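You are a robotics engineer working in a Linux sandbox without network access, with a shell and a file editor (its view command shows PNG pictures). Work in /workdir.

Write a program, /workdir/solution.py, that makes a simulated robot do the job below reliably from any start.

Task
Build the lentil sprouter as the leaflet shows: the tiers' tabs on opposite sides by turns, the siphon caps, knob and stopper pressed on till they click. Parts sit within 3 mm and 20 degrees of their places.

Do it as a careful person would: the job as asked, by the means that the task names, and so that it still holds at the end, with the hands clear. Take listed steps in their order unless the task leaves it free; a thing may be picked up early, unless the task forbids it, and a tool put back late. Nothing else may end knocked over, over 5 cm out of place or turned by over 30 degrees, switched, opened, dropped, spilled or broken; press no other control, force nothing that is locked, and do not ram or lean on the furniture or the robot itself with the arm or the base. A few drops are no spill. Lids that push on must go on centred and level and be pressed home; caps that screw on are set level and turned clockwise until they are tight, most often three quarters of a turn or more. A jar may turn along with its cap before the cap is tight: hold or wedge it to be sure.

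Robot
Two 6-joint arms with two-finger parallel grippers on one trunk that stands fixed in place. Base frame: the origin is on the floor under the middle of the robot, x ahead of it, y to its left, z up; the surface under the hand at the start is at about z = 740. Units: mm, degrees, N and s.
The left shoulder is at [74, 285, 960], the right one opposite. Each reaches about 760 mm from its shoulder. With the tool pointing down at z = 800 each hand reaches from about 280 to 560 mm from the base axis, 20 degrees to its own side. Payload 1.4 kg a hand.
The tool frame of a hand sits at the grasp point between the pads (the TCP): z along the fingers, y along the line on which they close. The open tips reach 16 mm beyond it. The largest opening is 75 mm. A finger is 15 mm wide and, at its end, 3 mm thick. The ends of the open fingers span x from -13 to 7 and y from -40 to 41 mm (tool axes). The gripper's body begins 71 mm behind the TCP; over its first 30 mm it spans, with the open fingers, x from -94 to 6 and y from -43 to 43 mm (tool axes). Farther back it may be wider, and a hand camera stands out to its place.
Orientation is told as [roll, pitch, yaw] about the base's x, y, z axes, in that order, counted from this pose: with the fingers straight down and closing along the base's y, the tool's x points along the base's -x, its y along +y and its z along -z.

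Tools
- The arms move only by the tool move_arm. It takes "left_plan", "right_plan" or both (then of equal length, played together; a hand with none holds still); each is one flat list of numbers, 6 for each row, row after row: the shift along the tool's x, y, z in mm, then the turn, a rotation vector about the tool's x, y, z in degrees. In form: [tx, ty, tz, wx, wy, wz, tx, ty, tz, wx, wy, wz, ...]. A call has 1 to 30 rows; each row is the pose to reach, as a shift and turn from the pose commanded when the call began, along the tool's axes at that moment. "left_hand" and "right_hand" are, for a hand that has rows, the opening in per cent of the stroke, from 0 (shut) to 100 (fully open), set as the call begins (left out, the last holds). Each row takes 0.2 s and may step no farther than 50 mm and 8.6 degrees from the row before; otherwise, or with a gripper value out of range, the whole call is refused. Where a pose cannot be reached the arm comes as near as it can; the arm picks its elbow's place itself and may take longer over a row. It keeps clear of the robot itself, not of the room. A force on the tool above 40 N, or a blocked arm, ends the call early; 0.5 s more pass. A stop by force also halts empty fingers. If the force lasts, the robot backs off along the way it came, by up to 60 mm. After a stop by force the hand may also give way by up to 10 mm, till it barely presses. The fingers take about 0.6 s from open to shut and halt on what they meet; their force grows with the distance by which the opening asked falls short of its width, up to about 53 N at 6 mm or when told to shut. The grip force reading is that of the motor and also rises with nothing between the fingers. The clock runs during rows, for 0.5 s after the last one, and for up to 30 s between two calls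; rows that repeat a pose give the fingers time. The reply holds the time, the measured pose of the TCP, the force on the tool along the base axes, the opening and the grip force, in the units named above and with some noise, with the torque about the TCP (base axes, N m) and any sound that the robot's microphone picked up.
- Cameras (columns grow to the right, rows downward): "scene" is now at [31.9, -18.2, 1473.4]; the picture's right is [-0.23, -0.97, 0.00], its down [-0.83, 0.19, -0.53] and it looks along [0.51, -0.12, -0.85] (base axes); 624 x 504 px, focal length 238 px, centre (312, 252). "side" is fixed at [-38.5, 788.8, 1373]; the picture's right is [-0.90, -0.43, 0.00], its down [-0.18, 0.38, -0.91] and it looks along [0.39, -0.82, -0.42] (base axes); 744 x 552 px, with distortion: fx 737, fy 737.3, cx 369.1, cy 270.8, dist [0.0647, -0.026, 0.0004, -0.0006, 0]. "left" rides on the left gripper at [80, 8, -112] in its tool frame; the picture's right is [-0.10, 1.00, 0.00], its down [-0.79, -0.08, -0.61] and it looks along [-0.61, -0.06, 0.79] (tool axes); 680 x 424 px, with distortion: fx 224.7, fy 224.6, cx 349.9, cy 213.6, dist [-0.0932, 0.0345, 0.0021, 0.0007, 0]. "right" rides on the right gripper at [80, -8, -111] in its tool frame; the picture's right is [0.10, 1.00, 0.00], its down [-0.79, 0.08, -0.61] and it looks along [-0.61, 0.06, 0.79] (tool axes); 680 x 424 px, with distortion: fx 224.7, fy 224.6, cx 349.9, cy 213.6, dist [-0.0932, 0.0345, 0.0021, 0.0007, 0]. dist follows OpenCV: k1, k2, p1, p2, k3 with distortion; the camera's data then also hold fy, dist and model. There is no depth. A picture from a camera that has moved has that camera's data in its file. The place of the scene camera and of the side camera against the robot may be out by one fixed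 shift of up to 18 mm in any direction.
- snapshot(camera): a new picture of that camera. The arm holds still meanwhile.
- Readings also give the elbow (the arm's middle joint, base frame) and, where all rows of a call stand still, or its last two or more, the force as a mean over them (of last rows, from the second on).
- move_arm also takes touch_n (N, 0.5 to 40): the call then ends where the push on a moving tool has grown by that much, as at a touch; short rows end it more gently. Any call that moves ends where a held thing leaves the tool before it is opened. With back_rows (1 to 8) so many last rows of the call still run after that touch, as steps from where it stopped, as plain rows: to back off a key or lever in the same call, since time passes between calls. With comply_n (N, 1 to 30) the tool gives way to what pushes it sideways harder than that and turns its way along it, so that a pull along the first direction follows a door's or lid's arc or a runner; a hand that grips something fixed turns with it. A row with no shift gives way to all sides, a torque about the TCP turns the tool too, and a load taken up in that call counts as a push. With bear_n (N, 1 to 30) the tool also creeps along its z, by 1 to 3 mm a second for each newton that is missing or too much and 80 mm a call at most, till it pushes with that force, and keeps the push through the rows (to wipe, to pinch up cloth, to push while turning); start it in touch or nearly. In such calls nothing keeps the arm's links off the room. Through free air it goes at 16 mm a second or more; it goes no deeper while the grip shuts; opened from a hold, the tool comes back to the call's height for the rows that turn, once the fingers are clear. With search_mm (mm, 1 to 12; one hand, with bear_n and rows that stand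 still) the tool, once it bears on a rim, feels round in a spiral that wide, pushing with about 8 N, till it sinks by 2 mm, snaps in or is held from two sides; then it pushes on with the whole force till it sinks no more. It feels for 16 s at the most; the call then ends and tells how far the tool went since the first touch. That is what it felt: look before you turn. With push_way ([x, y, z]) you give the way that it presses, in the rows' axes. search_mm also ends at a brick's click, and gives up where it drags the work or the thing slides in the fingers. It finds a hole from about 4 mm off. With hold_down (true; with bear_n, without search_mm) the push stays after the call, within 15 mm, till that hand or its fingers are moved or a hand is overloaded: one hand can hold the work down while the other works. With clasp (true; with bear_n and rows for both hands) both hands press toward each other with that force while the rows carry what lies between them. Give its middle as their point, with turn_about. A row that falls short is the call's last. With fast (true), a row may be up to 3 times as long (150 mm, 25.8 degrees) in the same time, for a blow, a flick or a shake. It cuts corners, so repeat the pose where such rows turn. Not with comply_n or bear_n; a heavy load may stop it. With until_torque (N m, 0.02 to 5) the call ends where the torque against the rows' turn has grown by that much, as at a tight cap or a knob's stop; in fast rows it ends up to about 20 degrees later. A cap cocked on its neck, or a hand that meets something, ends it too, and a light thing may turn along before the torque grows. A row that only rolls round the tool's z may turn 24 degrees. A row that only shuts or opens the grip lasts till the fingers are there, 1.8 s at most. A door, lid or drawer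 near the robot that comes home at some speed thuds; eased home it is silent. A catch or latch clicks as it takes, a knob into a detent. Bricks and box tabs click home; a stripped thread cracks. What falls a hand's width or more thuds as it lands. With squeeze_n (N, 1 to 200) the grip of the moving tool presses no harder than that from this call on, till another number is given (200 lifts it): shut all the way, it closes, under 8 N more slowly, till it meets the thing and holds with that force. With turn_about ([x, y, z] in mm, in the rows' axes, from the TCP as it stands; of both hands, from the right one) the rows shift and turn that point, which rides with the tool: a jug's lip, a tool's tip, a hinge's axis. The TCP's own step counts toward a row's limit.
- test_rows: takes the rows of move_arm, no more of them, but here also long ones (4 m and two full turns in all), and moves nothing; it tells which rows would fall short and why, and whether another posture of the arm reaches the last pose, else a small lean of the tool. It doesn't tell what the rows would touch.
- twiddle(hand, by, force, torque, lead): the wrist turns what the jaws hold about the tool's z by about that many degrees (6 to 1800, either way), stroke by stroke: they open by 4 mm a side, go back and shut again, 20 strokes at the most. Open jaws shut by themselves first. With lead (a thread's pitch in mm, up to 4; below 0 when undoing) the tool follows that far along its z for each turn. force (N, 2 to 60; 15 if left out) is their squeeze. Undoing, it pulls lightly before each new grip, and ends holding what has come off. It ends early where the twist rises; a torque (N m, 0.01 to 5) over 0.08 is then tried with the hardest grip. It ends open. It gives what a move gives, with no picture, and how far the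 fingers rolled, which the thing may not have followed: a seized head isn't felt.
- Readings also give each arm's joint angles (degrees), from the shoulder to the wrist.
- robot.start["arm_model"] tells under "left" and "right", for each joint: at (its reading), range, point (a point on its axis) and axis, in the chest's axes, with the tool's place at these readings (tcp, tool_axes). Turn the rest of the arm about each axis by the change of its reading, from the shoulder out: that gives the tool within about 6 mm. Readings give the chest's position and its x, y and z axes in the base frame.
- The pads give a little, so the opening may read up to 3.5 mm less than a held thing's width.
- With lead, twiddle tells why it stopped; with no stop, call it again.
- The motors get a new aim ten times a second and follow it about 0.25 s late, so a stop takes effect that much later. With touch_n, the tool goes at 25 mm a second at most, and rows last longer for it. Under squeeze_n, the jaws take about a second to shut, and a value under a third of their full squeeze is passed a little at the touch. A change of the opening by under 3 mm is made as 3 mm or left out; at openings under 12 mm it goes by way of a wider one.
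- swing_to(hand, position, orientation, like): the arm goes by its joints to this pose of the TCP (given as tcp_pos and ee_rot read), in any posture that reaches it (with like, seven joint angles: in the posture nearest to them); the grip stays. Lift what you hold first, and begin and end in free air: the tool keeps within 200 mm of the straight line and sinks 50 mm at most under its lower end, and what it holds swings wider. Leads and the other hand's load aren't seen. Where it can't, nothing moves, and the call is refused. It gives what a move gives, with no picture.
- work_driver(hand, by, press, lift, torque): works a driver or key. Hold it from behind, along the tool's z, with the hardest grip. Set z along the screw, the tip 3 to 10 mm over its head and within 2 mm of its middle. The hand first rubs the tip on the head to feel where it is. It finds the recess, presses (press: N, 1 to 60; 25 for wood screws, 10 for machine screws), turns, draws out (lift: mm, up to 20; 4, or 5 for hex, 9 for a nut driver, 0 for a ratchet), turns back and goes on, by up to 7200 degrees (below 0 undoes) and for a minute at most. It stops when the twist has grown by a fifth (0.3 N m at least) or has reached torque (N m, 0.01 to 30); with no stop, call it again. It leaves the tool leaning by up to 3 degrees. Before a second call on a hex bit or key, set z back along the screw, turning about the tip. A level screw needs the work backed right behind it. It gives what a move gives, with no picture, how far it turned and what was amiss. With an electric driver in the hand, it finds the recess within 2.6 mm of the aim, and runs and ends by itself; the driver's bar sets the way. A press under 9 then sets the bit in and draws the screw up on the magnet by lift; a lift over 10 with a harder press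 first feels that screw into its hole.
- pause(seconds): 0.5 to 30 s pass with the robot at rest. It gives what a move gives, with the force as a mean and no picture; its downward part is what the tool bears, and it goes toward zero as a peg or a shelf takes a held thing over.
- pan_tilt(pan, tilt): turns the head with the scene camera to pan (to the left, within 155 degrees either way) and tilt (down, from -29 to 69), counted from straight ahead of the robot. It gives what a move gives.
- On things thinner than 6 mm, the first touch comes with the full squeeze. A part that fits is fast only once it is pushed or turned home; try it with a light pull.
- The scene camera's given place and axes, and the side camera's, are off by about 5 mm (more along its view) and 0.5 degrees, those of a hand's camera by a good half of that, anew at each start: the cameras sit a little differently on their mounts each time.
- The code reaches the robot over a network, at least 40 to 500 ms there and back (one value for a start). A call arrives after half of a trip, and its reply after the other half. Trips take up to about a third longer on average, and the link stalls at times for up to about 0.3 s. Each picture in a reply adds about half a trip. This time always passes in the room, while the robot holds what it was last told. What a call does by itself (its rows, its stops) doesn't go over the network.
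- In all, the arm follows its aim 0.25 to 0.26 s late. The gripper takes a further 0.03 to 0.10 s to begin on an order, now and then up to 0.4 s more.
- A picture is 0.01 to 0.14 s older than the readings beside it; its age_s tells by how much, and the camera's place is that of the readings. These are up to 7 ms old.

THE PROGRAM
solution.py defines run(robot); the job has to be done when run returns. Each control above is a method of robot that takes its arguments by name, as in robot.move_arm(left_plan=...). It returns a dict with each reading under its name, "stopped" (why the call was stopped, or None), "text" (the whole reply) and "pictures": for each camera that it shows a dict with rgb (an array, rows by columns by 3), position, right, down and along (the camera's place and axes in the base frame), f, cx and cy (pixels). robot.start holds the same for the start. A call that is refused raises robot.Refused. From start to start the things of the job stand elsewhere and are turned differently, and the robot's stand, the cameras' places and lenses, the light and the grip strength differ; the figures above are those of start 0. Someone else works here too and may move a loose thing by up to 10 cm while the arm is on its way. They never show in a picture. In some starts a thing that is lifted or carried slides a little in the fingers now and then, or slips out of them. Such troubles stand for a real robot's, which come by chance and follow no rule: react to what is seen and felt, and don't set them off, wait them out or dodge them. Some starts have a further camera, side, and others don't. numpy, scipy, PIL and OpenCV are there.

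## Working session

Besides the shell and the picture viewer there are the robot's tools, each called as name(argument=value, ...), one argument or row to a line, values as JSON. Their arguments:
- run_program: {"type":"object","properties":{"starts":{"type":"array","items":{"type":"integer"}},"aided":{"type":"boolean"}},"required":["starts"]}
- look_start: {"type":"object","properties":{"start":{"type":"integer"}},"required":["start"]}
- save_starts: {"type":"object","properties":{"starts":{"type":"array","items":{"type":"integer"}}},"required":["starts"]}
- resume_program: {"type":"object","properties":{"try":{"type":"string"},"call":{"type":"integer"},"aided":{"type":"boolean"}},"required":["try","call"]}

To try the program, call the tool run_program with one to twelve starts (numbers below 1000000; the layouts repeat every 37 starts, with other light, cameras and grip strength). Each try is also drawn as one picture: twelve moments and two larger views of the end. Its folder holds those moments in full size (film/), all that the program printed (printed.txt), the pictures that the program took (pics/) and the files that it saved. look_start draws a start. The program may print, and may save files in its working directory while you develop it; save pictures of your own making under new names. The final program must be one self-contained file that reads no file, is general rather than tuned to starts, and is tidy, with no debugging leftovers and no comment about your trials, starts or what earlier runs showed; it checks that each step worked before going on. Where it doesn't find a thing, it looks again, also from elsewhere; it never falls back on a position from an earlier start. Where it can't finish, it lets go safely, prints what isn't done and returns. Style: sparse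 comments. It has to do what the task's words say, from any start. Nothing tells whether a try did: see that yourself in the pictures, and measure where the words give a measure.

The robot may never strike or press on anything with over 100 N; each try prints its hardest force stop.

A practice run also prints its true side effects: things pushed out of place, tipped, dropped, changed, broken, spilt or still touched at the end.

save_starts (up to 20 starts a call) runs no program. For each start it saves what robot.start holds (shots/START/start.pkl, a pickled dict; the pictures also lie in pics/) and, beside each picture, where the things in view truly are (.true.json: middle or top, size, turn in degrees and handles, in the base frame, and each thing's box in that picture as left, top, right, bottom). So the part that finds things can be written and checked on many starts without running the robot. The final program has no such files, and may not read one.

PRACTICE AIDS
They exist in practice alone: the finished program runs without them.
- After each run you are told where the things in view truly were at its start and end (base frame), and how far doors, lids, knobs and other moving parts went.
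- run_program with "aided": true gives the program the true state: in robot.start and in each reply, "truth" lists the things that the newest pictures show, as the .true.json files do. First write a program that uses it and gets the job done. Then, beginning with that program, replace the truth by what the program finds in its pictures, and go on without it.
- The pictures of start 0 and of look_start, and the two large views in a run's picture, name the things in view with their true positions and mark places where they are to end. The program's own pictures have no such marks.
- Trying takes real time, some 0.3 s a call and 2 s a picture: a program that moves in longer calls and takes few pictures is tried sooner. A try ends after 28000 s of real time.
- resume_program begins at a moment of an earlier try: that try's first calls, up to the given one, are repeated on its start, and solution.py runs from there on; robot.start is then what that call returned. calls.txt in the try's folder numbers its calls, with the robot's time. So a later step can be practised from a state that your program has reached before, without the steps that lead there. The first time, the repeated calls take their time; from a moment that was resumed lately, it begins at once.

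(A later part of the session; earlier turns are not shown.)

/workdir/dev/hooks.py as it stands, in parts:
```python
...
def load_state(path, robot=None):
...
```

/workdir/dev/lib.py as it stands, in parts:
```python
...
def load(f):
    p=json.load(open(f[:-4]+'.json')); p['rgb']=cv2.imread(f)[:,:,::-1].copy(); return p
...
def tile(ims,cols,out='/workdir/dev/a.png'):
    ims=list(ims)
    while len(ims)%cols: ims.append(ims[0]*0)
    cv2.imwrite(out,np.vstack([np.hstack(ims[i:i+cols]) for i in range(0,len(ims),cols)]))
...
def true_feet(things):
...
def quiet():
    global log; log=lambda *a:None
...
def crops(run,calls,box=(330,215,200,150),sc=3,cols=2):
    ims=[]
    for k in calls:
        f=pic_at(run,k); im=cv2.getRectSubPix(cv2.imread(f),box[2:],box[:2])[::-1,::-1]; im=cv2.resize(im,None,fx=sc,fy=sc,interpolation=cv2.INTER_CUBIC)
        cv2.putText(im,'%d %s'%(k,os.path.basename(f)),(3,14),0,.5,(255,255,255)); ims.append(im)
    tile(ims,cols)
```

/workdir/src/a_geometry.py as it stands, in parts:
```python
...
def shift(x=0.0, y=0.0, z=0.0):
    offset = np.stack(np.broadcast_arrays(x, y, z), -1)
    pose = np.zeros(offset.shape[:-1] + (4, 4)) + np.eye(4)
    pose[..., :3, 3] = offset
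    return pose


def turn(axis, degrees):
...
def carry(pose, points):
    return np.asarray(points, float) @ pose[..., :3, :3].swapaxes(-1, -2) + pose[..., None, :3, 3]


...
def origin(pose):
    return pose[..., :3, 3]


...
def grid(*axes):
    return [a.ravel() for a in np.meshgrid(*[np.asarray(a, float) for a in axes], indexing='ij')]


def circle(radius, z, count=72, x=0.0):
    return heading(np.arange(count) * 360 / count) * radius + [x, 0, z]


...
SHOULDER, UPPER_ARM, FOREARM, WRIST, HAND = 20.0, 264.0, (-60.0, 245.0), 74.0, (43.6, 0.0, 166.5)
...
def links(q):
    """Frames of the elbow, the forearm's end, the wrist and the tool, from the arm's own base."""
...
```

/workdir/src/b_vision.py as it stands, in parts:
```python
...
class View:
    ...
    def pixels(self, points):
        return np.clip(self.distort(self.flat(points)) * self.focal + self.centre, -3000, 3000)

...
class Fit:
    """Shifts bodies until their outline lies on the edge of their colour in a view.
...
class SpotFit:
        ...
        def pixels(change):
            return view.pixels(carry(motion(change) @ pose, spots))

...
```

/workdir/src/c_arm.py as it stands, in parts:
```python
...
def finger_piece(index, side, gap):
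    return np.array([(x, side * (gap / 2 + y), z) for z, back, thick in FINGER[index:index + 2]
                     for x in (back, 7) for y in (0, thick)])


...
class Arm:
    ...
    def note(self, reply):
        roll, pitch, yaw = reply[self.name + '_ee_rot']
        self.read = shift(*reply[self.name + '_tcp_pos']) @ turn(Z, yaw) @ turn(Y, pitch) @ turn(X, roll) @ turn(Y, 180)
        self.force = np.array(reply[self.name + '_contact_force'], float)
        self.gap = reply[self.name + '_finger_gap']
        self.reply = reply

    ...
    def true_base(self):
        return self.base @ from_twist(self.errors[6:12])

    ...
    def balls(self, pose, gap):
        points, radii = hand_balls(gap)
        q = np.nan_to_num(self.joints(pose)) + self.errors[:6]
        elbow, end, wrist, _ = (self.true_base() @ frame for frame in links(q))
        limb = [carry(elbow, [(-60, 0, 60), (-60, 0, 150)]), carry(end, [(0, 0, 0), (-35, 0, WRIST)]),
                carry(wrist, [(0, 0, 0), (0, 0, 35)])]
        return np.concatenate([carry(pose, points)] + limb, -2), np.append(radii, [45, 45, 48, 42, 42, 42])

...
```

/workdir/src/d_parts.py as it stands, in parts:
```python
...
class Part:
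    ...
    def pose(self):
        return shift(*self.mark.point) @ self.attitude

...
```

```bash
cd /workdir/dev; cat > v.sh <<'E'
#!/bin/bash
# v.sh RUN FROM TO [extra grep -v pattern]
awk -v a=$2 -v b=$3 '$1>=a && $1<=b && $1 ~ /^[0-9]+$/' ../runs/$1/out.txt | grep -v -E " sight | look |TRUTH sprouter c${4:+|$4}" | sed -E 's/ err \[[^]]*\]//; s/None None \[\]//; s/the force on the tool changed.*/touch/; s/  +/ /g; s/\[ /[/g' | cut -c1-${W:-170}
E
chmod +x v.sh; ./v.sh 029_start8 196 262 "travel|TRUTH sip"; grep -E "sight orange" ../runs/029_start8/out.txt | awk '$1>240' | head -8
```

```text
196 290.6 turn orange tier d 215 strength 0.17 hole 0.18 tab 0.00 rival 0.03 yaw 48.0 -> 48.0 r 24.0
198 294.2 play right 11 {} -> [575.13 -7.87 860.24] F [-1.9 -2.1 -0.2] gap 31.7 
199 294.2 turn orange tier d 203 strength 0.42 hole 0.27 tab 0.00 rival 0.03 yaw 49.5 -> 49.1 r 23.4
199 294.2 choose right orange tier 99 merit 242 of 327, cost 130 lean 45 [26.58 55.13 78.05 11.63 61.61 -29.77] [21.55 52.45 53.93 47.91 127.85 53.2 ]
201 299.6 play right 20 {'right_hand': 32.0} -> [538.05 4.39 814.45] F [3.2 0.6 -0.2] gap 23.7 
203 300.9 play right 2 {'touch_n': 5.0} -> [540.03 4.27 807.24] F [0.2 -0.1 0.5] gap 23.7 
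204 301.9 play right 2 {'touch_n': 5.0} -> [538.44 4.45 803.32] F [-1. -0.3 1. ] gap 23.7 
206 303.8 play right 5 {'touch_n': 5.0} -> [540.19 4.67 778.33] F [-1.1 0.3 0.5] gap 23.7 
208 305.6 play right 4 {'right_hand': 0.0} -> [540.9 4.31 777.71] F [0.9 0.1 0.1] gap 3.5 
208 305.6 grip orange tier [-0.61 -0.22 0.65 -0.19 0.23 -0.08]
209 307.2 play right 5 {} -> [539.19 3.7 812.65] F [-0.3 0.5 -1.5] gap 3.5 
211 311.3 play right 16 {} -> [515.97 -76.87 947.66] F [1.8 1.6 -0.8] gap 3.5 
212 315.1 play right 16 {} -> [608.42 -163.81 933.8 ] F [1.1 1.5 -1.3] gap 3.5 
215 318.8 play right 12 {} -> [574.54 -210.52 939.48] F [0.6 0.2 -0.9] gap 3.5 
218 322.4 play right 12 {} -> [607.75 -164.43 937.47] F [1.4 0.6 -0.5] gap 3.5 
219 322.4 held orange tier Fit shown 0.86 q 0.85 [0.96 0.04 0.47] [-0.4 -0.31]
220 324.3 play right 5 {} -> [606.55 -167.93 913.42] F [1.5 -0.1 -0.8] gap 3.5 
221 325.2 play right 1 {} -> [605.77 -167.66 906.7 ] F [2.2 0.7 -0.6] gap 3.5 
222 326.0 play right 1 {} -> [606.06 -167.15 905.49] F [-0.3 0.7 -0.6] gap 3.5 
223 328.2 play right 8 {'touch_n': 4} -> [607.29 -167.7 894.31] F [-3.1 -0.4 -1.2] gap 3.5 stopped in row 8 (right hand): touch
224 329.3 play right 2 {'touch_n': 4} -> [607.09 -167.21 894.12] F [-2.3 -0.8 -1.4] gap 3.5 stopped in row 2 (right hand): touch
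224 329.3 poke [0. 0. 0.] [1.39 -0.03 -5.71]
225 330.1 play right 1 {} -> [605.89 -165.3 894.59] F [-2.6 -1. -0.8] gap 3.5 
225 330.1 straighten [-1.83 2.08 -0. ] [0.63 -0.17 0.47]
226 331.7 play right 4 {'right_hand': 32.0} -> [605.89 -165.5 894.7 ] F [0.3 -0.3 0.5] gap 24.3 
227 333.3 play right 5 {} -> [605.37 -165.23 932.69] F [-0.5 -0.3 -0.2] gap 24.3 
229 336.9 play right 12 {} -> [575.88 -208.51 979.59] F [-2.6 -0.6 0.4] gap 24.3 
230 336.9 turn orange tier d 202 strength 0.63 hole 0.41 tab 0.33 rival 0.09 yaw -60.0 -> -59.2 r 23.8
230 336.9 nested [0.24 0.12 0.67] tilt [-0.78 0.66] q 0.83 yaw -59.2 of -87.9
231 336.9 TRUTH yellow sprouting tier [570.17 -211. 841. ] yaw 91.0 tilt 0 [820.0, 862.0]
231 336.9 TRUTH orange sprouting tier [569.85 -210.43 877. ] yaw -59.0 tilt 0 [856.0, 898.0]
231 336.9 choose right orange tier 210 merit 252 of 467, cost 0 lean 20 [5.49 44.76 61.47 56.88 98.76 26.59] [8.47 43.11 63.78 63.15 107.03 57.9 ]
233 340.1 play right 8 {'right_hand': 32.0} -> [552.53 -257.3 934.82] F [1.8 -0.3 0.4] gap 24.3 
235 341.6 play right 3 {'touch_n': 5.0} -> [553.62 -259.05 921.01] F [3.1 0. 0.7] gap 24.3 
237 343.5 play right 5 {'touch_n': 5.0} -> [551.93 -259.23 896.38] F [2. -0.3 0.4] gap 24.3 
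239 345.4 play right 4 {'right_hand': 0.0} -> [553.05 -259.65 897.45] F [-1.2 -0.3 0.3] gap 2.6 
239 345.4 grip orange tier [-0.94 -0.79 -1.91 0.01 0.05 0.26]
240 347.2 play right 6 {} -> [552.5 -259.46 936.54] F [-1.7 -0.3 -2.1] gap 2.6 
242 349.5 play right 7 {} -> [532.5 -242.69 935.67] F [0.1 -1. -2. ] gap 2.6 
243 349.5 held orange tier Fit shown 0.81 q 0.69 [-0.17 -0.15 1.35] [1.13 -0.86]
244 351.3 play right 4 {} -> [531.41 -242.85 919.77] F [0.6 0.2 -0.6] gap 2.6 
245 352.3 play right 2 {} -> [532.34 -242.27 911.37] F [2.4 0.8 0.5] gap 2.6 
246 353.1 play right 1 {} -> [532.16 -242.68 906.37] F [0.9 0.3 -0.6] gap 2.6 
247 354.9 play right 6 {'touch_n': 4} -> [532.59 -242.1 897.37] F [-0.3 -0.1 -1.3] gap 2.6 
247 354.9 poke [0. 0. 0.] [0.28 0.19 -6.45]
248 355.7 play right 1 {} -> [533. -242.21 896.27] F [-1.4 -1.4 -0.3] gap 2.6 
249 356.5 play right 1 {} -> [533.49 -240.4 896.77] F [-3.3 -1. -0.3] gap 2.6 
249 356.5 straighten [0.53 1.34 -0. ] [0.37 0.36 -0.6 ]
250 358.1 play right 4 {'right_hand': 32.0} -> [534.58 -240.18 897.47] F [-1.2 -0.8 -0.3] gap 23.7 
251 359.7 play right 5 {} -> [535.62 -239.87 937.89] F [-3.1 0.3 -0.9] gap 23.7 
253 363.5 play right 14 {} -> [576.07 -208.33 977.9 ] F [-1.7 -0.9 -0.4] gap 23.7 
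254 363.5 turn orange tier d 194 strength 1.02 hole 0.42 tab 1.00 rival 0.01 yaw -87.0 -> -87.0 r 23.6
254 363.5 nested [1.6 1.7 0.26] tilt [-0.53 0.34] q 0.83 yaw -87.0 of -87.9
255 363.5 TRUTH yellow sprouting tier [570.17 -210. 841. ] yaw 91.0 tilt 0 [820.0, 862.0]
255 363.5 TRUTH orange sprouting tier [571.48 -210.01 877. ] yaw -87.0 tilt 0 [856.0, 898.0]
255 363.5 DONE stacking the orange tier
257 367.6 play right 12 {} -> [340.48 -235.67 831.14] F [-1.4 0.1 0.4] gap 23.7 
258 367.6 end [354.29 -221.22 749.12] facing -0.69 width 13.8 ratio 0.44
258 367.6 choose right siphon cap 103 merit 224 of 453, cost -14 lean -30 [20.62 62.46 74.71 73.53 97.07 -8.59] [59.98 41.84 105.94 33.42 137.97 93.32]
260 378.7 play right 14 {'right_hand': 42.666666666666664} -> [362.24 -215.94 798.39] F [-1.4 -0.4 0.4] gap 31.7 
261 378.7 MOVED [] GONE ['siphon cap'] of 2
261 378.7 TROUBLE the siphon cap has been moved 
254  363.5     sight orange tier  d 201 shown 0.80 q 0.82 [ 0.59 -0.29  0.11]
266  386.4     sight orange tier  d 214 shown 0.85 q 0.76 [ 0.93 -2.13 -0.56]
269  390.4     sight orange tier  d 211 shown 0.90 q 0.94 [ 0.22 -0.56  0.29]
278  404.1     sight orange tier  d 366 shown 0.50 q 0.90 [ 0.55  4.14 -1.63]
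281  407.2     sight orange tier  d 316 shown 0.42 q 0.94 [-0.96  1.09  1.75]
284  411.2     sight orange tier  d 276 shown 0.78 q 0.91 [-0.04  2.54 -2.31]
336  495.3     sight orange tier  d 163 shown 0.85
339  498.7     sight orange tier  d 200 shown 0.82
```

```bash
cd /workdir/dev; ./v.sh 029_start8 262 349 "xxx" | grep -E "TRUTH|travel|find|MOVED|grip|set down|TROUBLE|choose" | cut -c1-130 | head -50; grep -E "sight" ../runs/029_start8/out.txt | awk '$1>284 && $1<349' | grep -E "orange|bowl"; grep -E "TRUTH orange" ../runs/029_start8/out.txt | tail -3;  python - <<'E'
exec(open('lib.py').read())
crops('029_start8',[261,336,339,342],box=(340,212,400,300),sc=1.5)
E
```

```text
262 378.7 TRUTH siphon cap [570. -186. 841.] yaw 95.0 tilt 0 [830.0, 852.0]
262 378.7 TRUTH siphon cap [407. -302. 749.] yaw -79.0 tilt 89 [736.0, 761.0]
262 378.7 TRUTH siphon cap [570. -234. 805.] yaw 0.0 tilt 0 [794.0, 816.0]
263 381.0 travel right [571.62 -206.48 986.77] [12.99 45.6 41.04 68.88 106.24 32.45] cost 491 lack 0 of 27
266 386.4 travel right [572.4 -210.85 986.77] [7.05 45.54 41.19 68.74 74.72 -26.19] cost 73 lack 0 of 27
269 390.4 travel right [374.56 -226.24 830.76] [9.95 27.54 105.42 48.38 90.44 27.95] cost 355 lack 0 of 27
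272 395.0 travel right [410.18 -163.24 813.64] [26.17 59.89 59.33 81.04 96.64 -14.87] cost 212 lack 0 of 27
275 399.9 travel right [360.88 -412.51 881.58] [-17.12 32.22 88.34 70.47 93.34 -11.95] cost 390 lack 0 of 27
278 404.1 travel right [500.92 -397.29 911.68] [-13.61 33.64 76.12 54.92 79.54 -29.82] cost 162 lack 0 of 27
281 407.2 travel right [416.52 -320.02 906.47] [-8.36 37.76 73.59 79.01 86.2 29.15] cost 174 lack 0 of 27
284 411.2 travel right [413.37 -217.25 900.79] [8.23 28.43 87.04 65.92 90.44 48.45] cost 124 lack 0 of 27
287 413.5 travel right [491.18 -305.35 899.59] [-2.79 20.58 100.92 31.39 80.83 -14.27] cost 182 lack 0 of 27
290 417.8 travel right [442.29 -285.93 915.96] [9.94 38.87 69.44 79.91 97.72 -43.56] cost 108 lack 0 of 27
293 421.6 find siphon cap 0.93 0.11 [410.33 -301.46 740. ]
293 421.6 find siphon cap 0.62 0.48 [447.83 146.04 740. ]
293 421.6 find siphon cap 0.62 0.30 [427.83 271.04 740. ]
293 421.6 travel right [392.55 -301.97 831.72] [-0.31 7.58 135.47 8.34 90.65 3.24] cost 174 lack 0 of 27
296 426.8 choose right siphon cap 90 merit 176 of 322, cost 10 lean -12 [-0.12 53.93 81.5 57.97 90.92 2.22] [62.34 41.63 110.16 29
296 426.8 travel right [415.32 -302.02 798.08] [-0.12 49.31 79.91 64.19 90.73 2.1 ] cost 148 lack 1 of 27
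306 443.8 grip siphon cap [-1.07 2.91 -5.37 10.1 1.45 0.48]
307 445.6 travel right [332.65 -21.99 805.97] [62.31 38.5 102.8 43.83 145.35 97.83] cost 696 lack 2 of 27
313 458.0 set down [1.53 -0.49 -1. ]
314 458.0 TRUTH siphon cap [570. -183. 841.] yaw 95.0 tilt 0 [830.0, 852.0]
314 458.0 TRUTH siphon cap [333. -23. 753.] yaw -72.0 tilt 21 [739.0, 768.0]
314 458.0 TRUTH siphon cap [570. -232. 805.] yaw 0.0 tilt 0 [794.0, 816.0]
317 461.4 TRUTH siphon cap [570. -183. 841.] yaw 95.0 tilt 0 [830.0, 852.0]
317 461.4 TRUTH siphon cap [327. -21. 751.] yaw -70.0 tilt 0 [740.0, 762.0]
317 461.4 TRUTH siphon cap [570. -232. 805.] yaw 0.0 tilt 0 [794.0, 816.0]
317 461.4 travel right [370.28 14.91 837.95] [45.32 54.9 56.11 70.16 90.11 3.13] cost 261 lack 0 of 59
321 470.2 choose right siphon cap 274 merit 242 of 369, cost -0 lean 25 [40.56 41.46 98.26 45.99 65.53 -97.62] [9.78 47.54 58.04 5
321 470.2 travel right [334.63 -25.01 805.46] [40.51 36.79 95.82 53.14 65.53 -97.68] cost 171 lack 0 of 27
331 483.1 grip siphon cap [0.49 -0.03 0.54 0.27 -0.12 0.1 ]
332 484.7 travel right [579.53 -234.11 931.36] [9.57 53.72 37.59 72.16 108.31 47.21] cost 603 lack 0 of 27
336 495.3 travel right [577.67 -207.98 978.84] [9.99 42.23 49.36 59.79 90.53 3.22] cost 96 lack 0 of 27
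339 498.7 travel right [560.39 -197.39 960.17] [15.43 45.66 46.45 69.13 113.13 49.57] cost 73 lack 0 of 27
342 502.1 travel right [565.1 -223.88 960.17] [4.57 45.55 46.71 68.9 67.89 -43.15] cost 134 lack 0 of 27
345 507.5 travel right [565.74 -196.1 977.6 ] [19.16 51.08 34.61 79.13 127.34 66.83] cost 166 lack 0 of 27
349 513.5 TRUTH siphon cap [570. -183. 841.] yaw 95.0 tilt 0 [830.0, 852.0]
349 513.5 TRUTH siphon cap [567. -205. 967.] yaw 99.0 tilt 15 [954.0, 981.0]
349 513.5 TRUTH siphon cap [570. -232. 805.] yaw 0.0 tilt 0 [794.0, 816.0]
349 513.5 travel right [331.28 -25.78 804.92] [47.32 24.88 116.96 16.72 101.29 28.67] cost 447 lack 0 of 27
287  413.5     sight bowl         d 339 shown 0.42 q 1.00 [-0.88 -1.13  1.16]
290  417.8     sight bowl         d 312 shown 0.53 q 1.00 [ 0.46 -2.04  1.18]
296  426.8     sight bowl         d 348 shown 0.42 q 1.00 [-0.38 -1.92  0.25]
336  495.3     sight orange tier  d 163 shown 0.85
339  498.7     sight orange tier  d 200 shown 0.82
342  502.1     sight orange tier  d 203 shown 0.80
345  507.5     sight orange tier  d 201 shown 0.78
348  513.5     sight orange tier  d 203 shown 0.82
348  513.5 TROUBLE the orange tier is not in sight 
231  336.9 TRUTH orange sprouting tier [ 569.85 -210.43  877.  ] yaw -59.0 tilt 0 [856.0, 898.0]
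255  363.5 TRUTH orange sprouting tier [ 571.48 -210.01  877.  ] yaw -87.0 tilt 0 [856.0, 898.0]
```

View /workdir/dev/a.png

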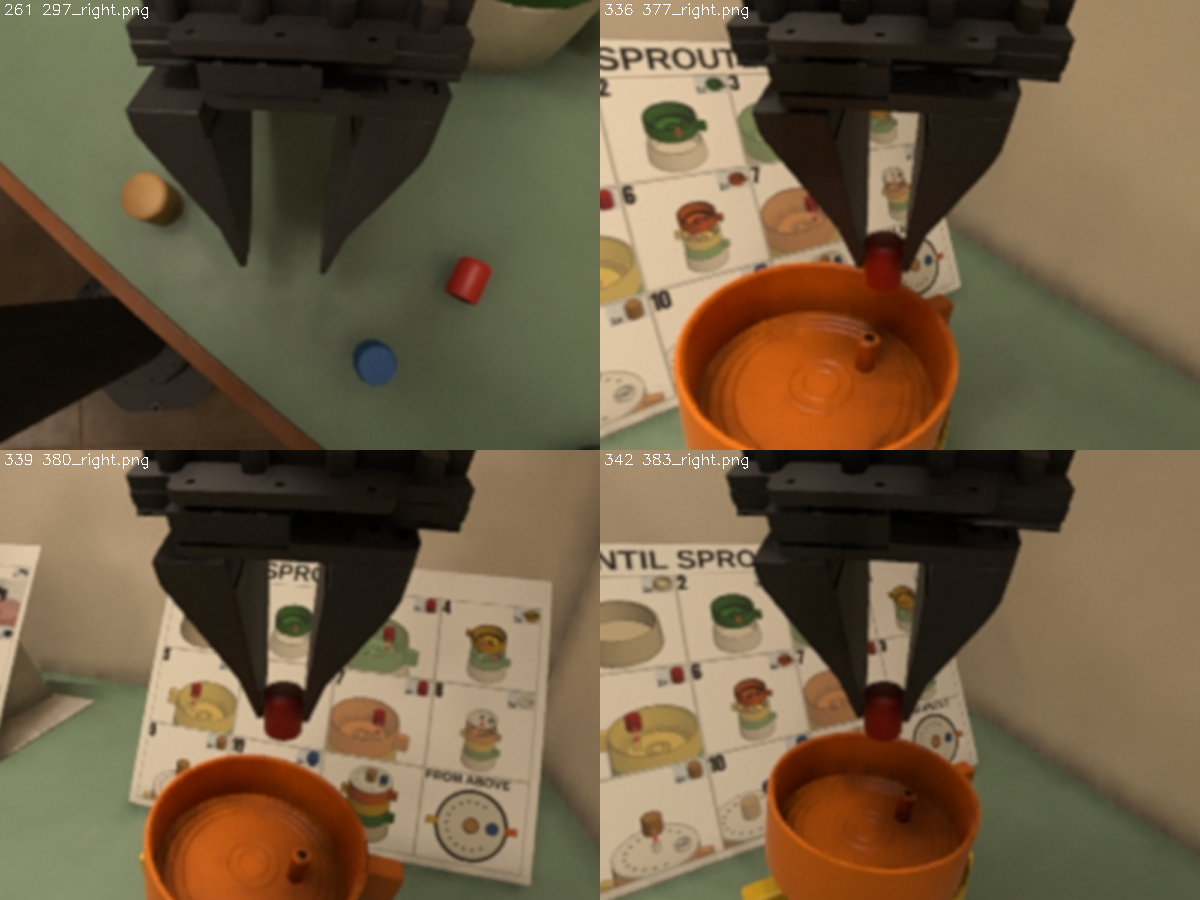

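```bash
cd /workdir/dev; ./v.sh 029_start8 296 313 "TRUTH"; cat > e10.py <<'E'
exec(open('lib.py').read())
d='../runs/029_start8'; st,calls=pickle.load(open(d+'/calls.pkl','rb'))
for k,(n,kw,r) in enumerate(calls,1):
    if 255<k<350 and r.get('truth'):
        T=true_feet(r['truth'])
        s=' '.join('%s %s %s'%(a,T[a][0][0].round(1),T[a][0][1:]) for a in ('yellow','orange') if a in T)
        if s and s!=globals().get('last'): print(k,s)
        last=s or globals().get('last')
E
python e10.py
```

```text
296 426.8 end [411.12 -302.09 748.99] facing -0.71 width 14.0 ratio 0.44
296 426.8 choose right siphon cap 90 merit 176 of 322, cost 10 lean -12 [-0.12 53.93 81.5 57.97 90.92 2.22] [62.34 41.63 110.16 29.42 144.15 104.61]
296 426.8 travel right [415.32 -302.02 798.08] [-0.12 49.31 79.91 64.19 90.73 2.1 ] cost 148 lack 1 of 27
298 435.9 play right 10 {'right_hand': 42.666666666666664} -> [416.44 -301.85 798.55] F [-1.3 0. -0.2] gap 32.3 
300 437.7 play right 4 {'touch_n': 5.0} -> [415.77 -301.41 777.77] F [-1.5 -0.1 0.6] gap 32.3 
302 439.4 play right 4 {'touch_n': 5.0} -> [422.85 -301.94 758.15] F [0.4 -0.4 0.7] gap 32.3 None None ['the right forearm leant on something, up to 5 N']
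303 440.9 play right 2 {'touch_n': 5.0} -> [421.16 -303.76 756.56] F [-0.6 -0.2 1.2] gap 32.3 stopped in row 2 (right hand): touch
304 441.9 play right 2 {'touch_n': 5.0} -> [420.15 -302.95 758.11] F [-1.4 -0.3 0.4] gap 32.3 
306 443.8 play right 4 {'right_hand': 0.0} -> [421.14 -303.23 757.45] F [0.5 -1.3 -0.2] gap 17.0 None None ['the right forearm leant on something, up to 5 N']
306 443.8 grip siphon cap [-1.07 2.91 -5.37 10.1 1.45 0.48]
307 445.6 play right 6 {} -> [416.09 -302.37 795.25] F [0.4 0.4 -0.4] gap 17.0 
307 445.6 travel right [332.65 -21.99 805.97] [62.31 38.5 102.8 43.83 145.35 97.83] cost 696 lack 2 of 27
309 452.2 play right 26 {} -> [330.47 -21.74 808.75] F [0.1 -0.6 1.2] gap 17.0 
311 453.5 play right 2 {} -> [332.8 -20.77 787.76] F [-0.5 0. 1. ] gap 17.0 
312 457.0 play right 17 {'touch_n': 4} -> [333.79 -21.99 764.86] F [-1.5 1.1 1.8] gap 17.0 stopped in row 14 (right hand): touch
313 458.0 play right 6 {'touch_n': 4} -> [333.9 -22.4 764.97] F [-0.4 -1.1 -0.6] gap 17.0 stopped in row 2 (right hand): touch
313 458.0 set down [1.53 -0.49 -1. ]
256 yellow [ 570.2 -210.   820. ] (91.0, 0) orange [ 571.5 -210.   856. ] (-87.0, 0)
300 yellow [ 570.2 -210.   820. ] (91.0, 0) orange [ 571.3 -210.   856. ] (-86.0, 0)
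301 yellow [ 570.2 -210.   820. ] (91.0, 0) orange [ 571.3 -209.   856. ] (-86.0, 0)
302 yellow [ 570.3 -207.   820. ] (92.0, 0) orange [ 571.  -207.1  845. ] (-84.0, 23)
303 yellow [ 570.2 -207.   820. ] (91.0, 0) orange [ 571.1 -210.   845. ] (-85.0, 30)
304 yellow [ 570.2 -207.   820. ] (91.0, 0) orange [ 572.3 -208.   844. ] (-86.0, 27)
307 yellow [ 570.2 -207.   820. ] (91.0, 0) orange [ 569.3 -203.   848. ] (-86.0, 8)
```

```bash
cd /workdir/dev; ls ../runs/029_start8/pics | sed 's/.*_//' | sort | uniq -c; ls ../runs/029_start[467]/pics | sed 's/.*_//' | sort | uniq -c; cat > e11.py <<'E'
exec(open('lib.py').read())
quiet()
def overlay(run,k,cam,sc=3,w=200,h=200):
    d='../runs/'+run; st,calls=pickle.load(open(d+'/calls.pkl','rb'))
    sts=[s for s in sorted(glob.glob(d+'/state_*')) if int(os.path.basename(s)[6:9])<=k+1]
    c=load_state(sts[-1]); arm=c.main
    j=k-1
    while arm.name+'_ee_rot' not in calls[j][2]: j-=1
    arm.note(calls[j][2]); arm.wobble=np.eye(4)
    fs=sorted(glob.glob(d+'/pics/*_%s.png'%cam)); n=sum(1 for a,kw,r in calls[:k] if a=='snapshot' and kw['camera']==cam)
    f=fs[n if fs[0].split('/')[-1].startswith('000') else n-1]; v=View(load(f),np.ones(3))
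    im=cv2.resize(np.clip(cv2.imread(f).astype(float)**0.6*11,0,255).astype('uint8'),None,fx=sc,fy=sc,interpolation=cv2.INTER_CUBIC)
    pts,r=arm.balls(arm.pose,arm.gap)
    for p,rr in zip(pts,r):
        if rr>15:
            u=v.pixels(p); cv2.circle(im,tuple(int(x) for x in (u+.5)*sc),int(rr*v.focal[0]/((p-origin(v.pose))@v.pose[:3,2])*sc),(0,255,255) if rr>30 else (255,255,0),1)
    u=v.pixels(origin(arm.pose@shift(-30,0,-140))); return cv2.getRectSubPix(im,(w*sc,h*sc),(float(u[0]*sc),float(u[1]*sc)))
if __name__=='__main__':
  for run in ('029_start4','029_start6','029_start7','029_start8'):
    st,calls=pickle.load(open('../runs/'+run+'/calls.pkl','rb')); print(run,[(k,kw['camera']) for k,(a,kw,r) in enumerate(calls,1) if a=='snapshot' and kw['camera'] in('side','scene')])
E
python e11.py
```

```text
      1 left.json
      1 left.png
    120 right.json
    120 right.png
      2 scene.json
      2 scene.png
     25 side.json
     25 side.png
      2 
     83 left.json
     83 left.png
    161 right.json
    161 right.png
      6 scene.json
      6 scene.png
     49 side.json
     49 side.png
      1 start4/pics:
      1 start6/pics:
      1 start7/pics:
029_start4 [(5, 'scene'), (62, 'side'), (82, 'side'), (85, 'side'), (137, 'side'), (140, 'side'), (178, 'side'), (208, 'side'), (238, 'side'), (275, 'side'), (302, 'side'), (335, 'side'), (364, 'side'), (395, 'side'), (450, 'side')]
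029_start6 [(5, 'scene'), (55, 'side'), (74, 'side'), (77, 'side'), (105, 'side'), (133, 'side'), (153, 'side'), (156, 'side'), (190, 'side'), (230, 'side'), (261, 'side'), (291, 'side'), (323, 'side'), (361, 'side')]
029_start7 [(5, 'scene'), (63, 'side'), (84, 'side'), (87, 'side'), (119, 'side'), (146, 'side'), (167, 'side'), (170, 'side'), (206, 'side'), (235, 'side'), (267, 'side'), (293, 'side'), (326, 'side'), (339, 'side'), (348, 'side'), (351, 'side'), (365, 'side'), (374, 'side'), (377, 'side'), (415, 'side')]
029_start8 [(5, 'scene'), (52, 'side'), (72, 'side'), (75, 'side'), (109, 'side'), (140, 'side'), (159, 'side'), (162, 'side'), (193, 'side'), (231, 'side'), (255, 'side'), (262, 'side'), (314, 'side'), (317, 'side'), (349, 'side'), (352, 'side'), (414, 'side'), (422, 'side'), (425, 'side'), (454, 'side'), (461, 'side'), (464, 'side'), (494, 'side'), (501, 'side'), (504, 'side')]
```

```bash
cd /workdir/dev; cat > e12.py <<'E'
exec(open('e11.py').read().split("if __name__")[0])
tile([overlay(r,k,'side',sc=2,w=200,h=240) for r,k in (('029_start8',262),('029_start8',314),('029_start7',84),('029_start7',348),('029_start7',146),('029_start6',74))],3)
E
python e12.py
```

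```text
(no output)
```

View /workdir/dev/a.png

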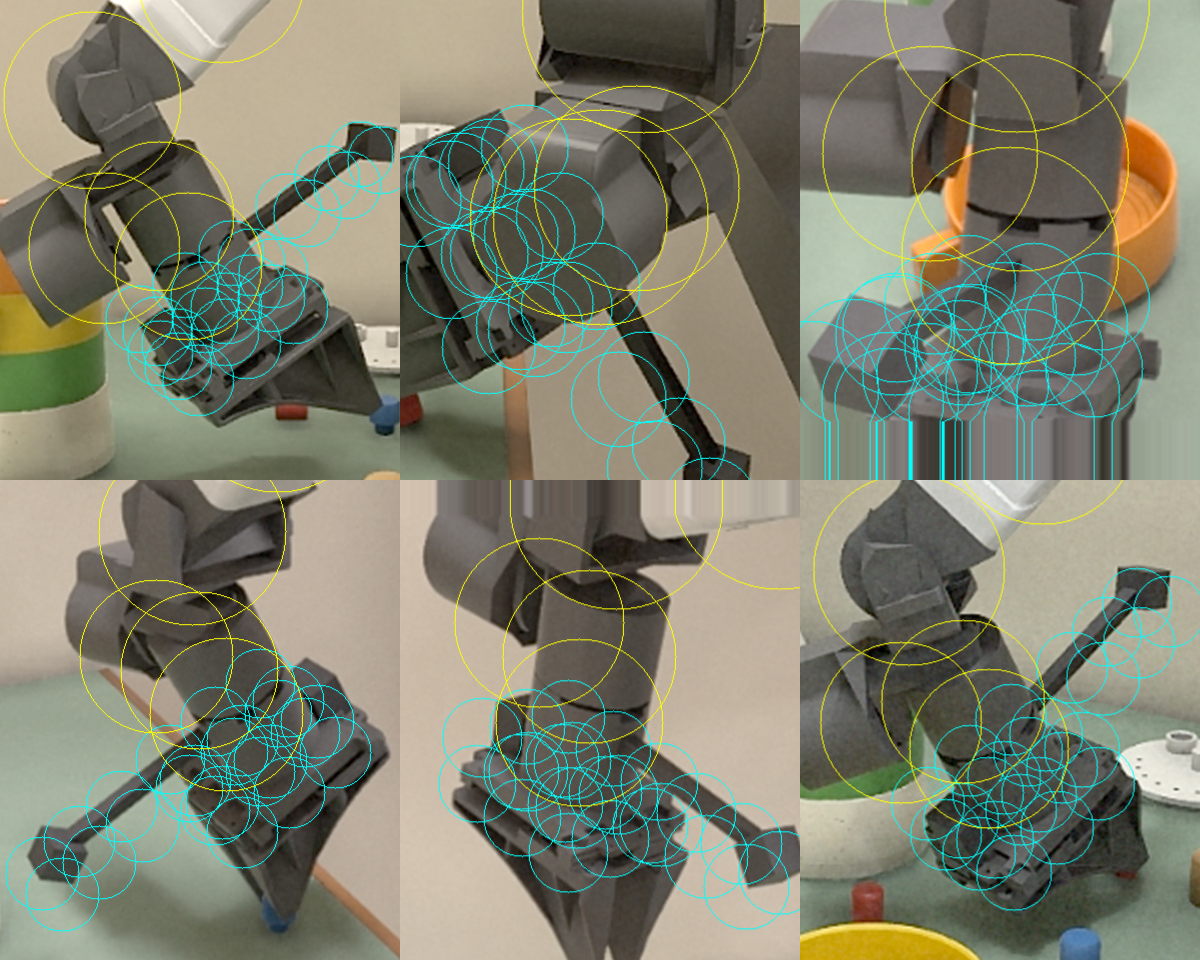

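```bash
cd /workdir/dev; grep -c "leant" ../runs/02[5-9]*/out.txt | grep -v ":0"; grep -ho "\['the [^]]*\]" ../runs/0*/out.txt | sed -E 's/[0-9]+/N/' | sort | uniq -c; cat > e13.py <<'E'
exec(open('lib.py').read())
quiet()
def overlay(run,k,cam='side',sc=3,w=200,h=260):
    d='../runs/'+run; st,calls=pickle.load(open(d+'/calls.pkl','rb'))
    sts=[s for s in sorted(glob.glob(d+'/state_*')) if int(os.path.basename(s)[6:9])<=k+1]
    c=load_state(sts[-1]); arm=c.main
    j=k-1
    while arm.name+'_ee_rot' not in calls[j][2]: j-=1
    arm.note(calls[j][2]); arm.wobble=np.eye(4)
    fs=sorted(glob.glob(d+'/pics/*_%s.png'%cam)); n=sum(1 for a,kw,r in calls[:k] if a=='snapshot' and kw['camera']==cam)
    f=fs[n]; v=View(load(f),np.ones(3))
    fit=Fit(v,[carry(arm.pose,finger_piece(k,s,arm.gap)) for k in (0,1) for s in (-1,1)][:2],'black',[8,8,8],(20,12,8,4,2.5)); print(fit.shift,fit.quality)
    v.pose=shift(*-fit.shift)@v.pose
    im=cv2.resize(np.clip(cv2.imread(f).astype(float)**0.6*11,0,255).astype('uint8'),None,fx=sc,fy=sc,interpolation=cv2.INTER_CUBIC)
    elbow,end,wrist,tool=(arm.true_base()@F for F in links(arm.q+arm.errors[:6]))
    def dots(P,col):
        for u in v.pixels(P): cv2.circle(im,tuple(int(x) for x in (u+.5)*sc),1,col,-1)
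    M=end@shift(z=WRIST)@turn(Y,-90)
    for z in (40,92): dots(carry(M,circle(29,z,48)),(0,255,255))
    for z in (-28,28): dots(carry(wrist,circle(29,z,48)),(255,255,0))
    for z in (-30,30): dots(carry(end@turn(X,90),circle(31,z,48)),(255,0,255))
    for s in(-1,1):
        for k in range(4): dots(carry(tool,finger_piece(k,s,arm.gap)),(0,255,0))
    dots(carry(tool,np.column_stack(grid((-94,6),(-43,43),(-71,-101)))),(0,0,255))
    u=v.pixels(origin(arm.pose@shift(-50,0,-130))); return cv2.getRectSubPix(im,(w*sc,h*sc),(float(u[0]*sc),float(u[1]*sc)))
tile([overlay(r,k,w=220) for r,k in (('029_start8',262),('029_start7',146))],2)
E
python e13.py
```

```text
../runs/029_start8/out.txt:3
      3 ['the right forearm leant on something, up to N N']
      1 ['the right tool went since the first touch: [-N.2, 3.2, -0.5]
[-2.41 -3.34  7.96] 0.2791666666666667
[-8.86  0.23 13.76] 0.55
```

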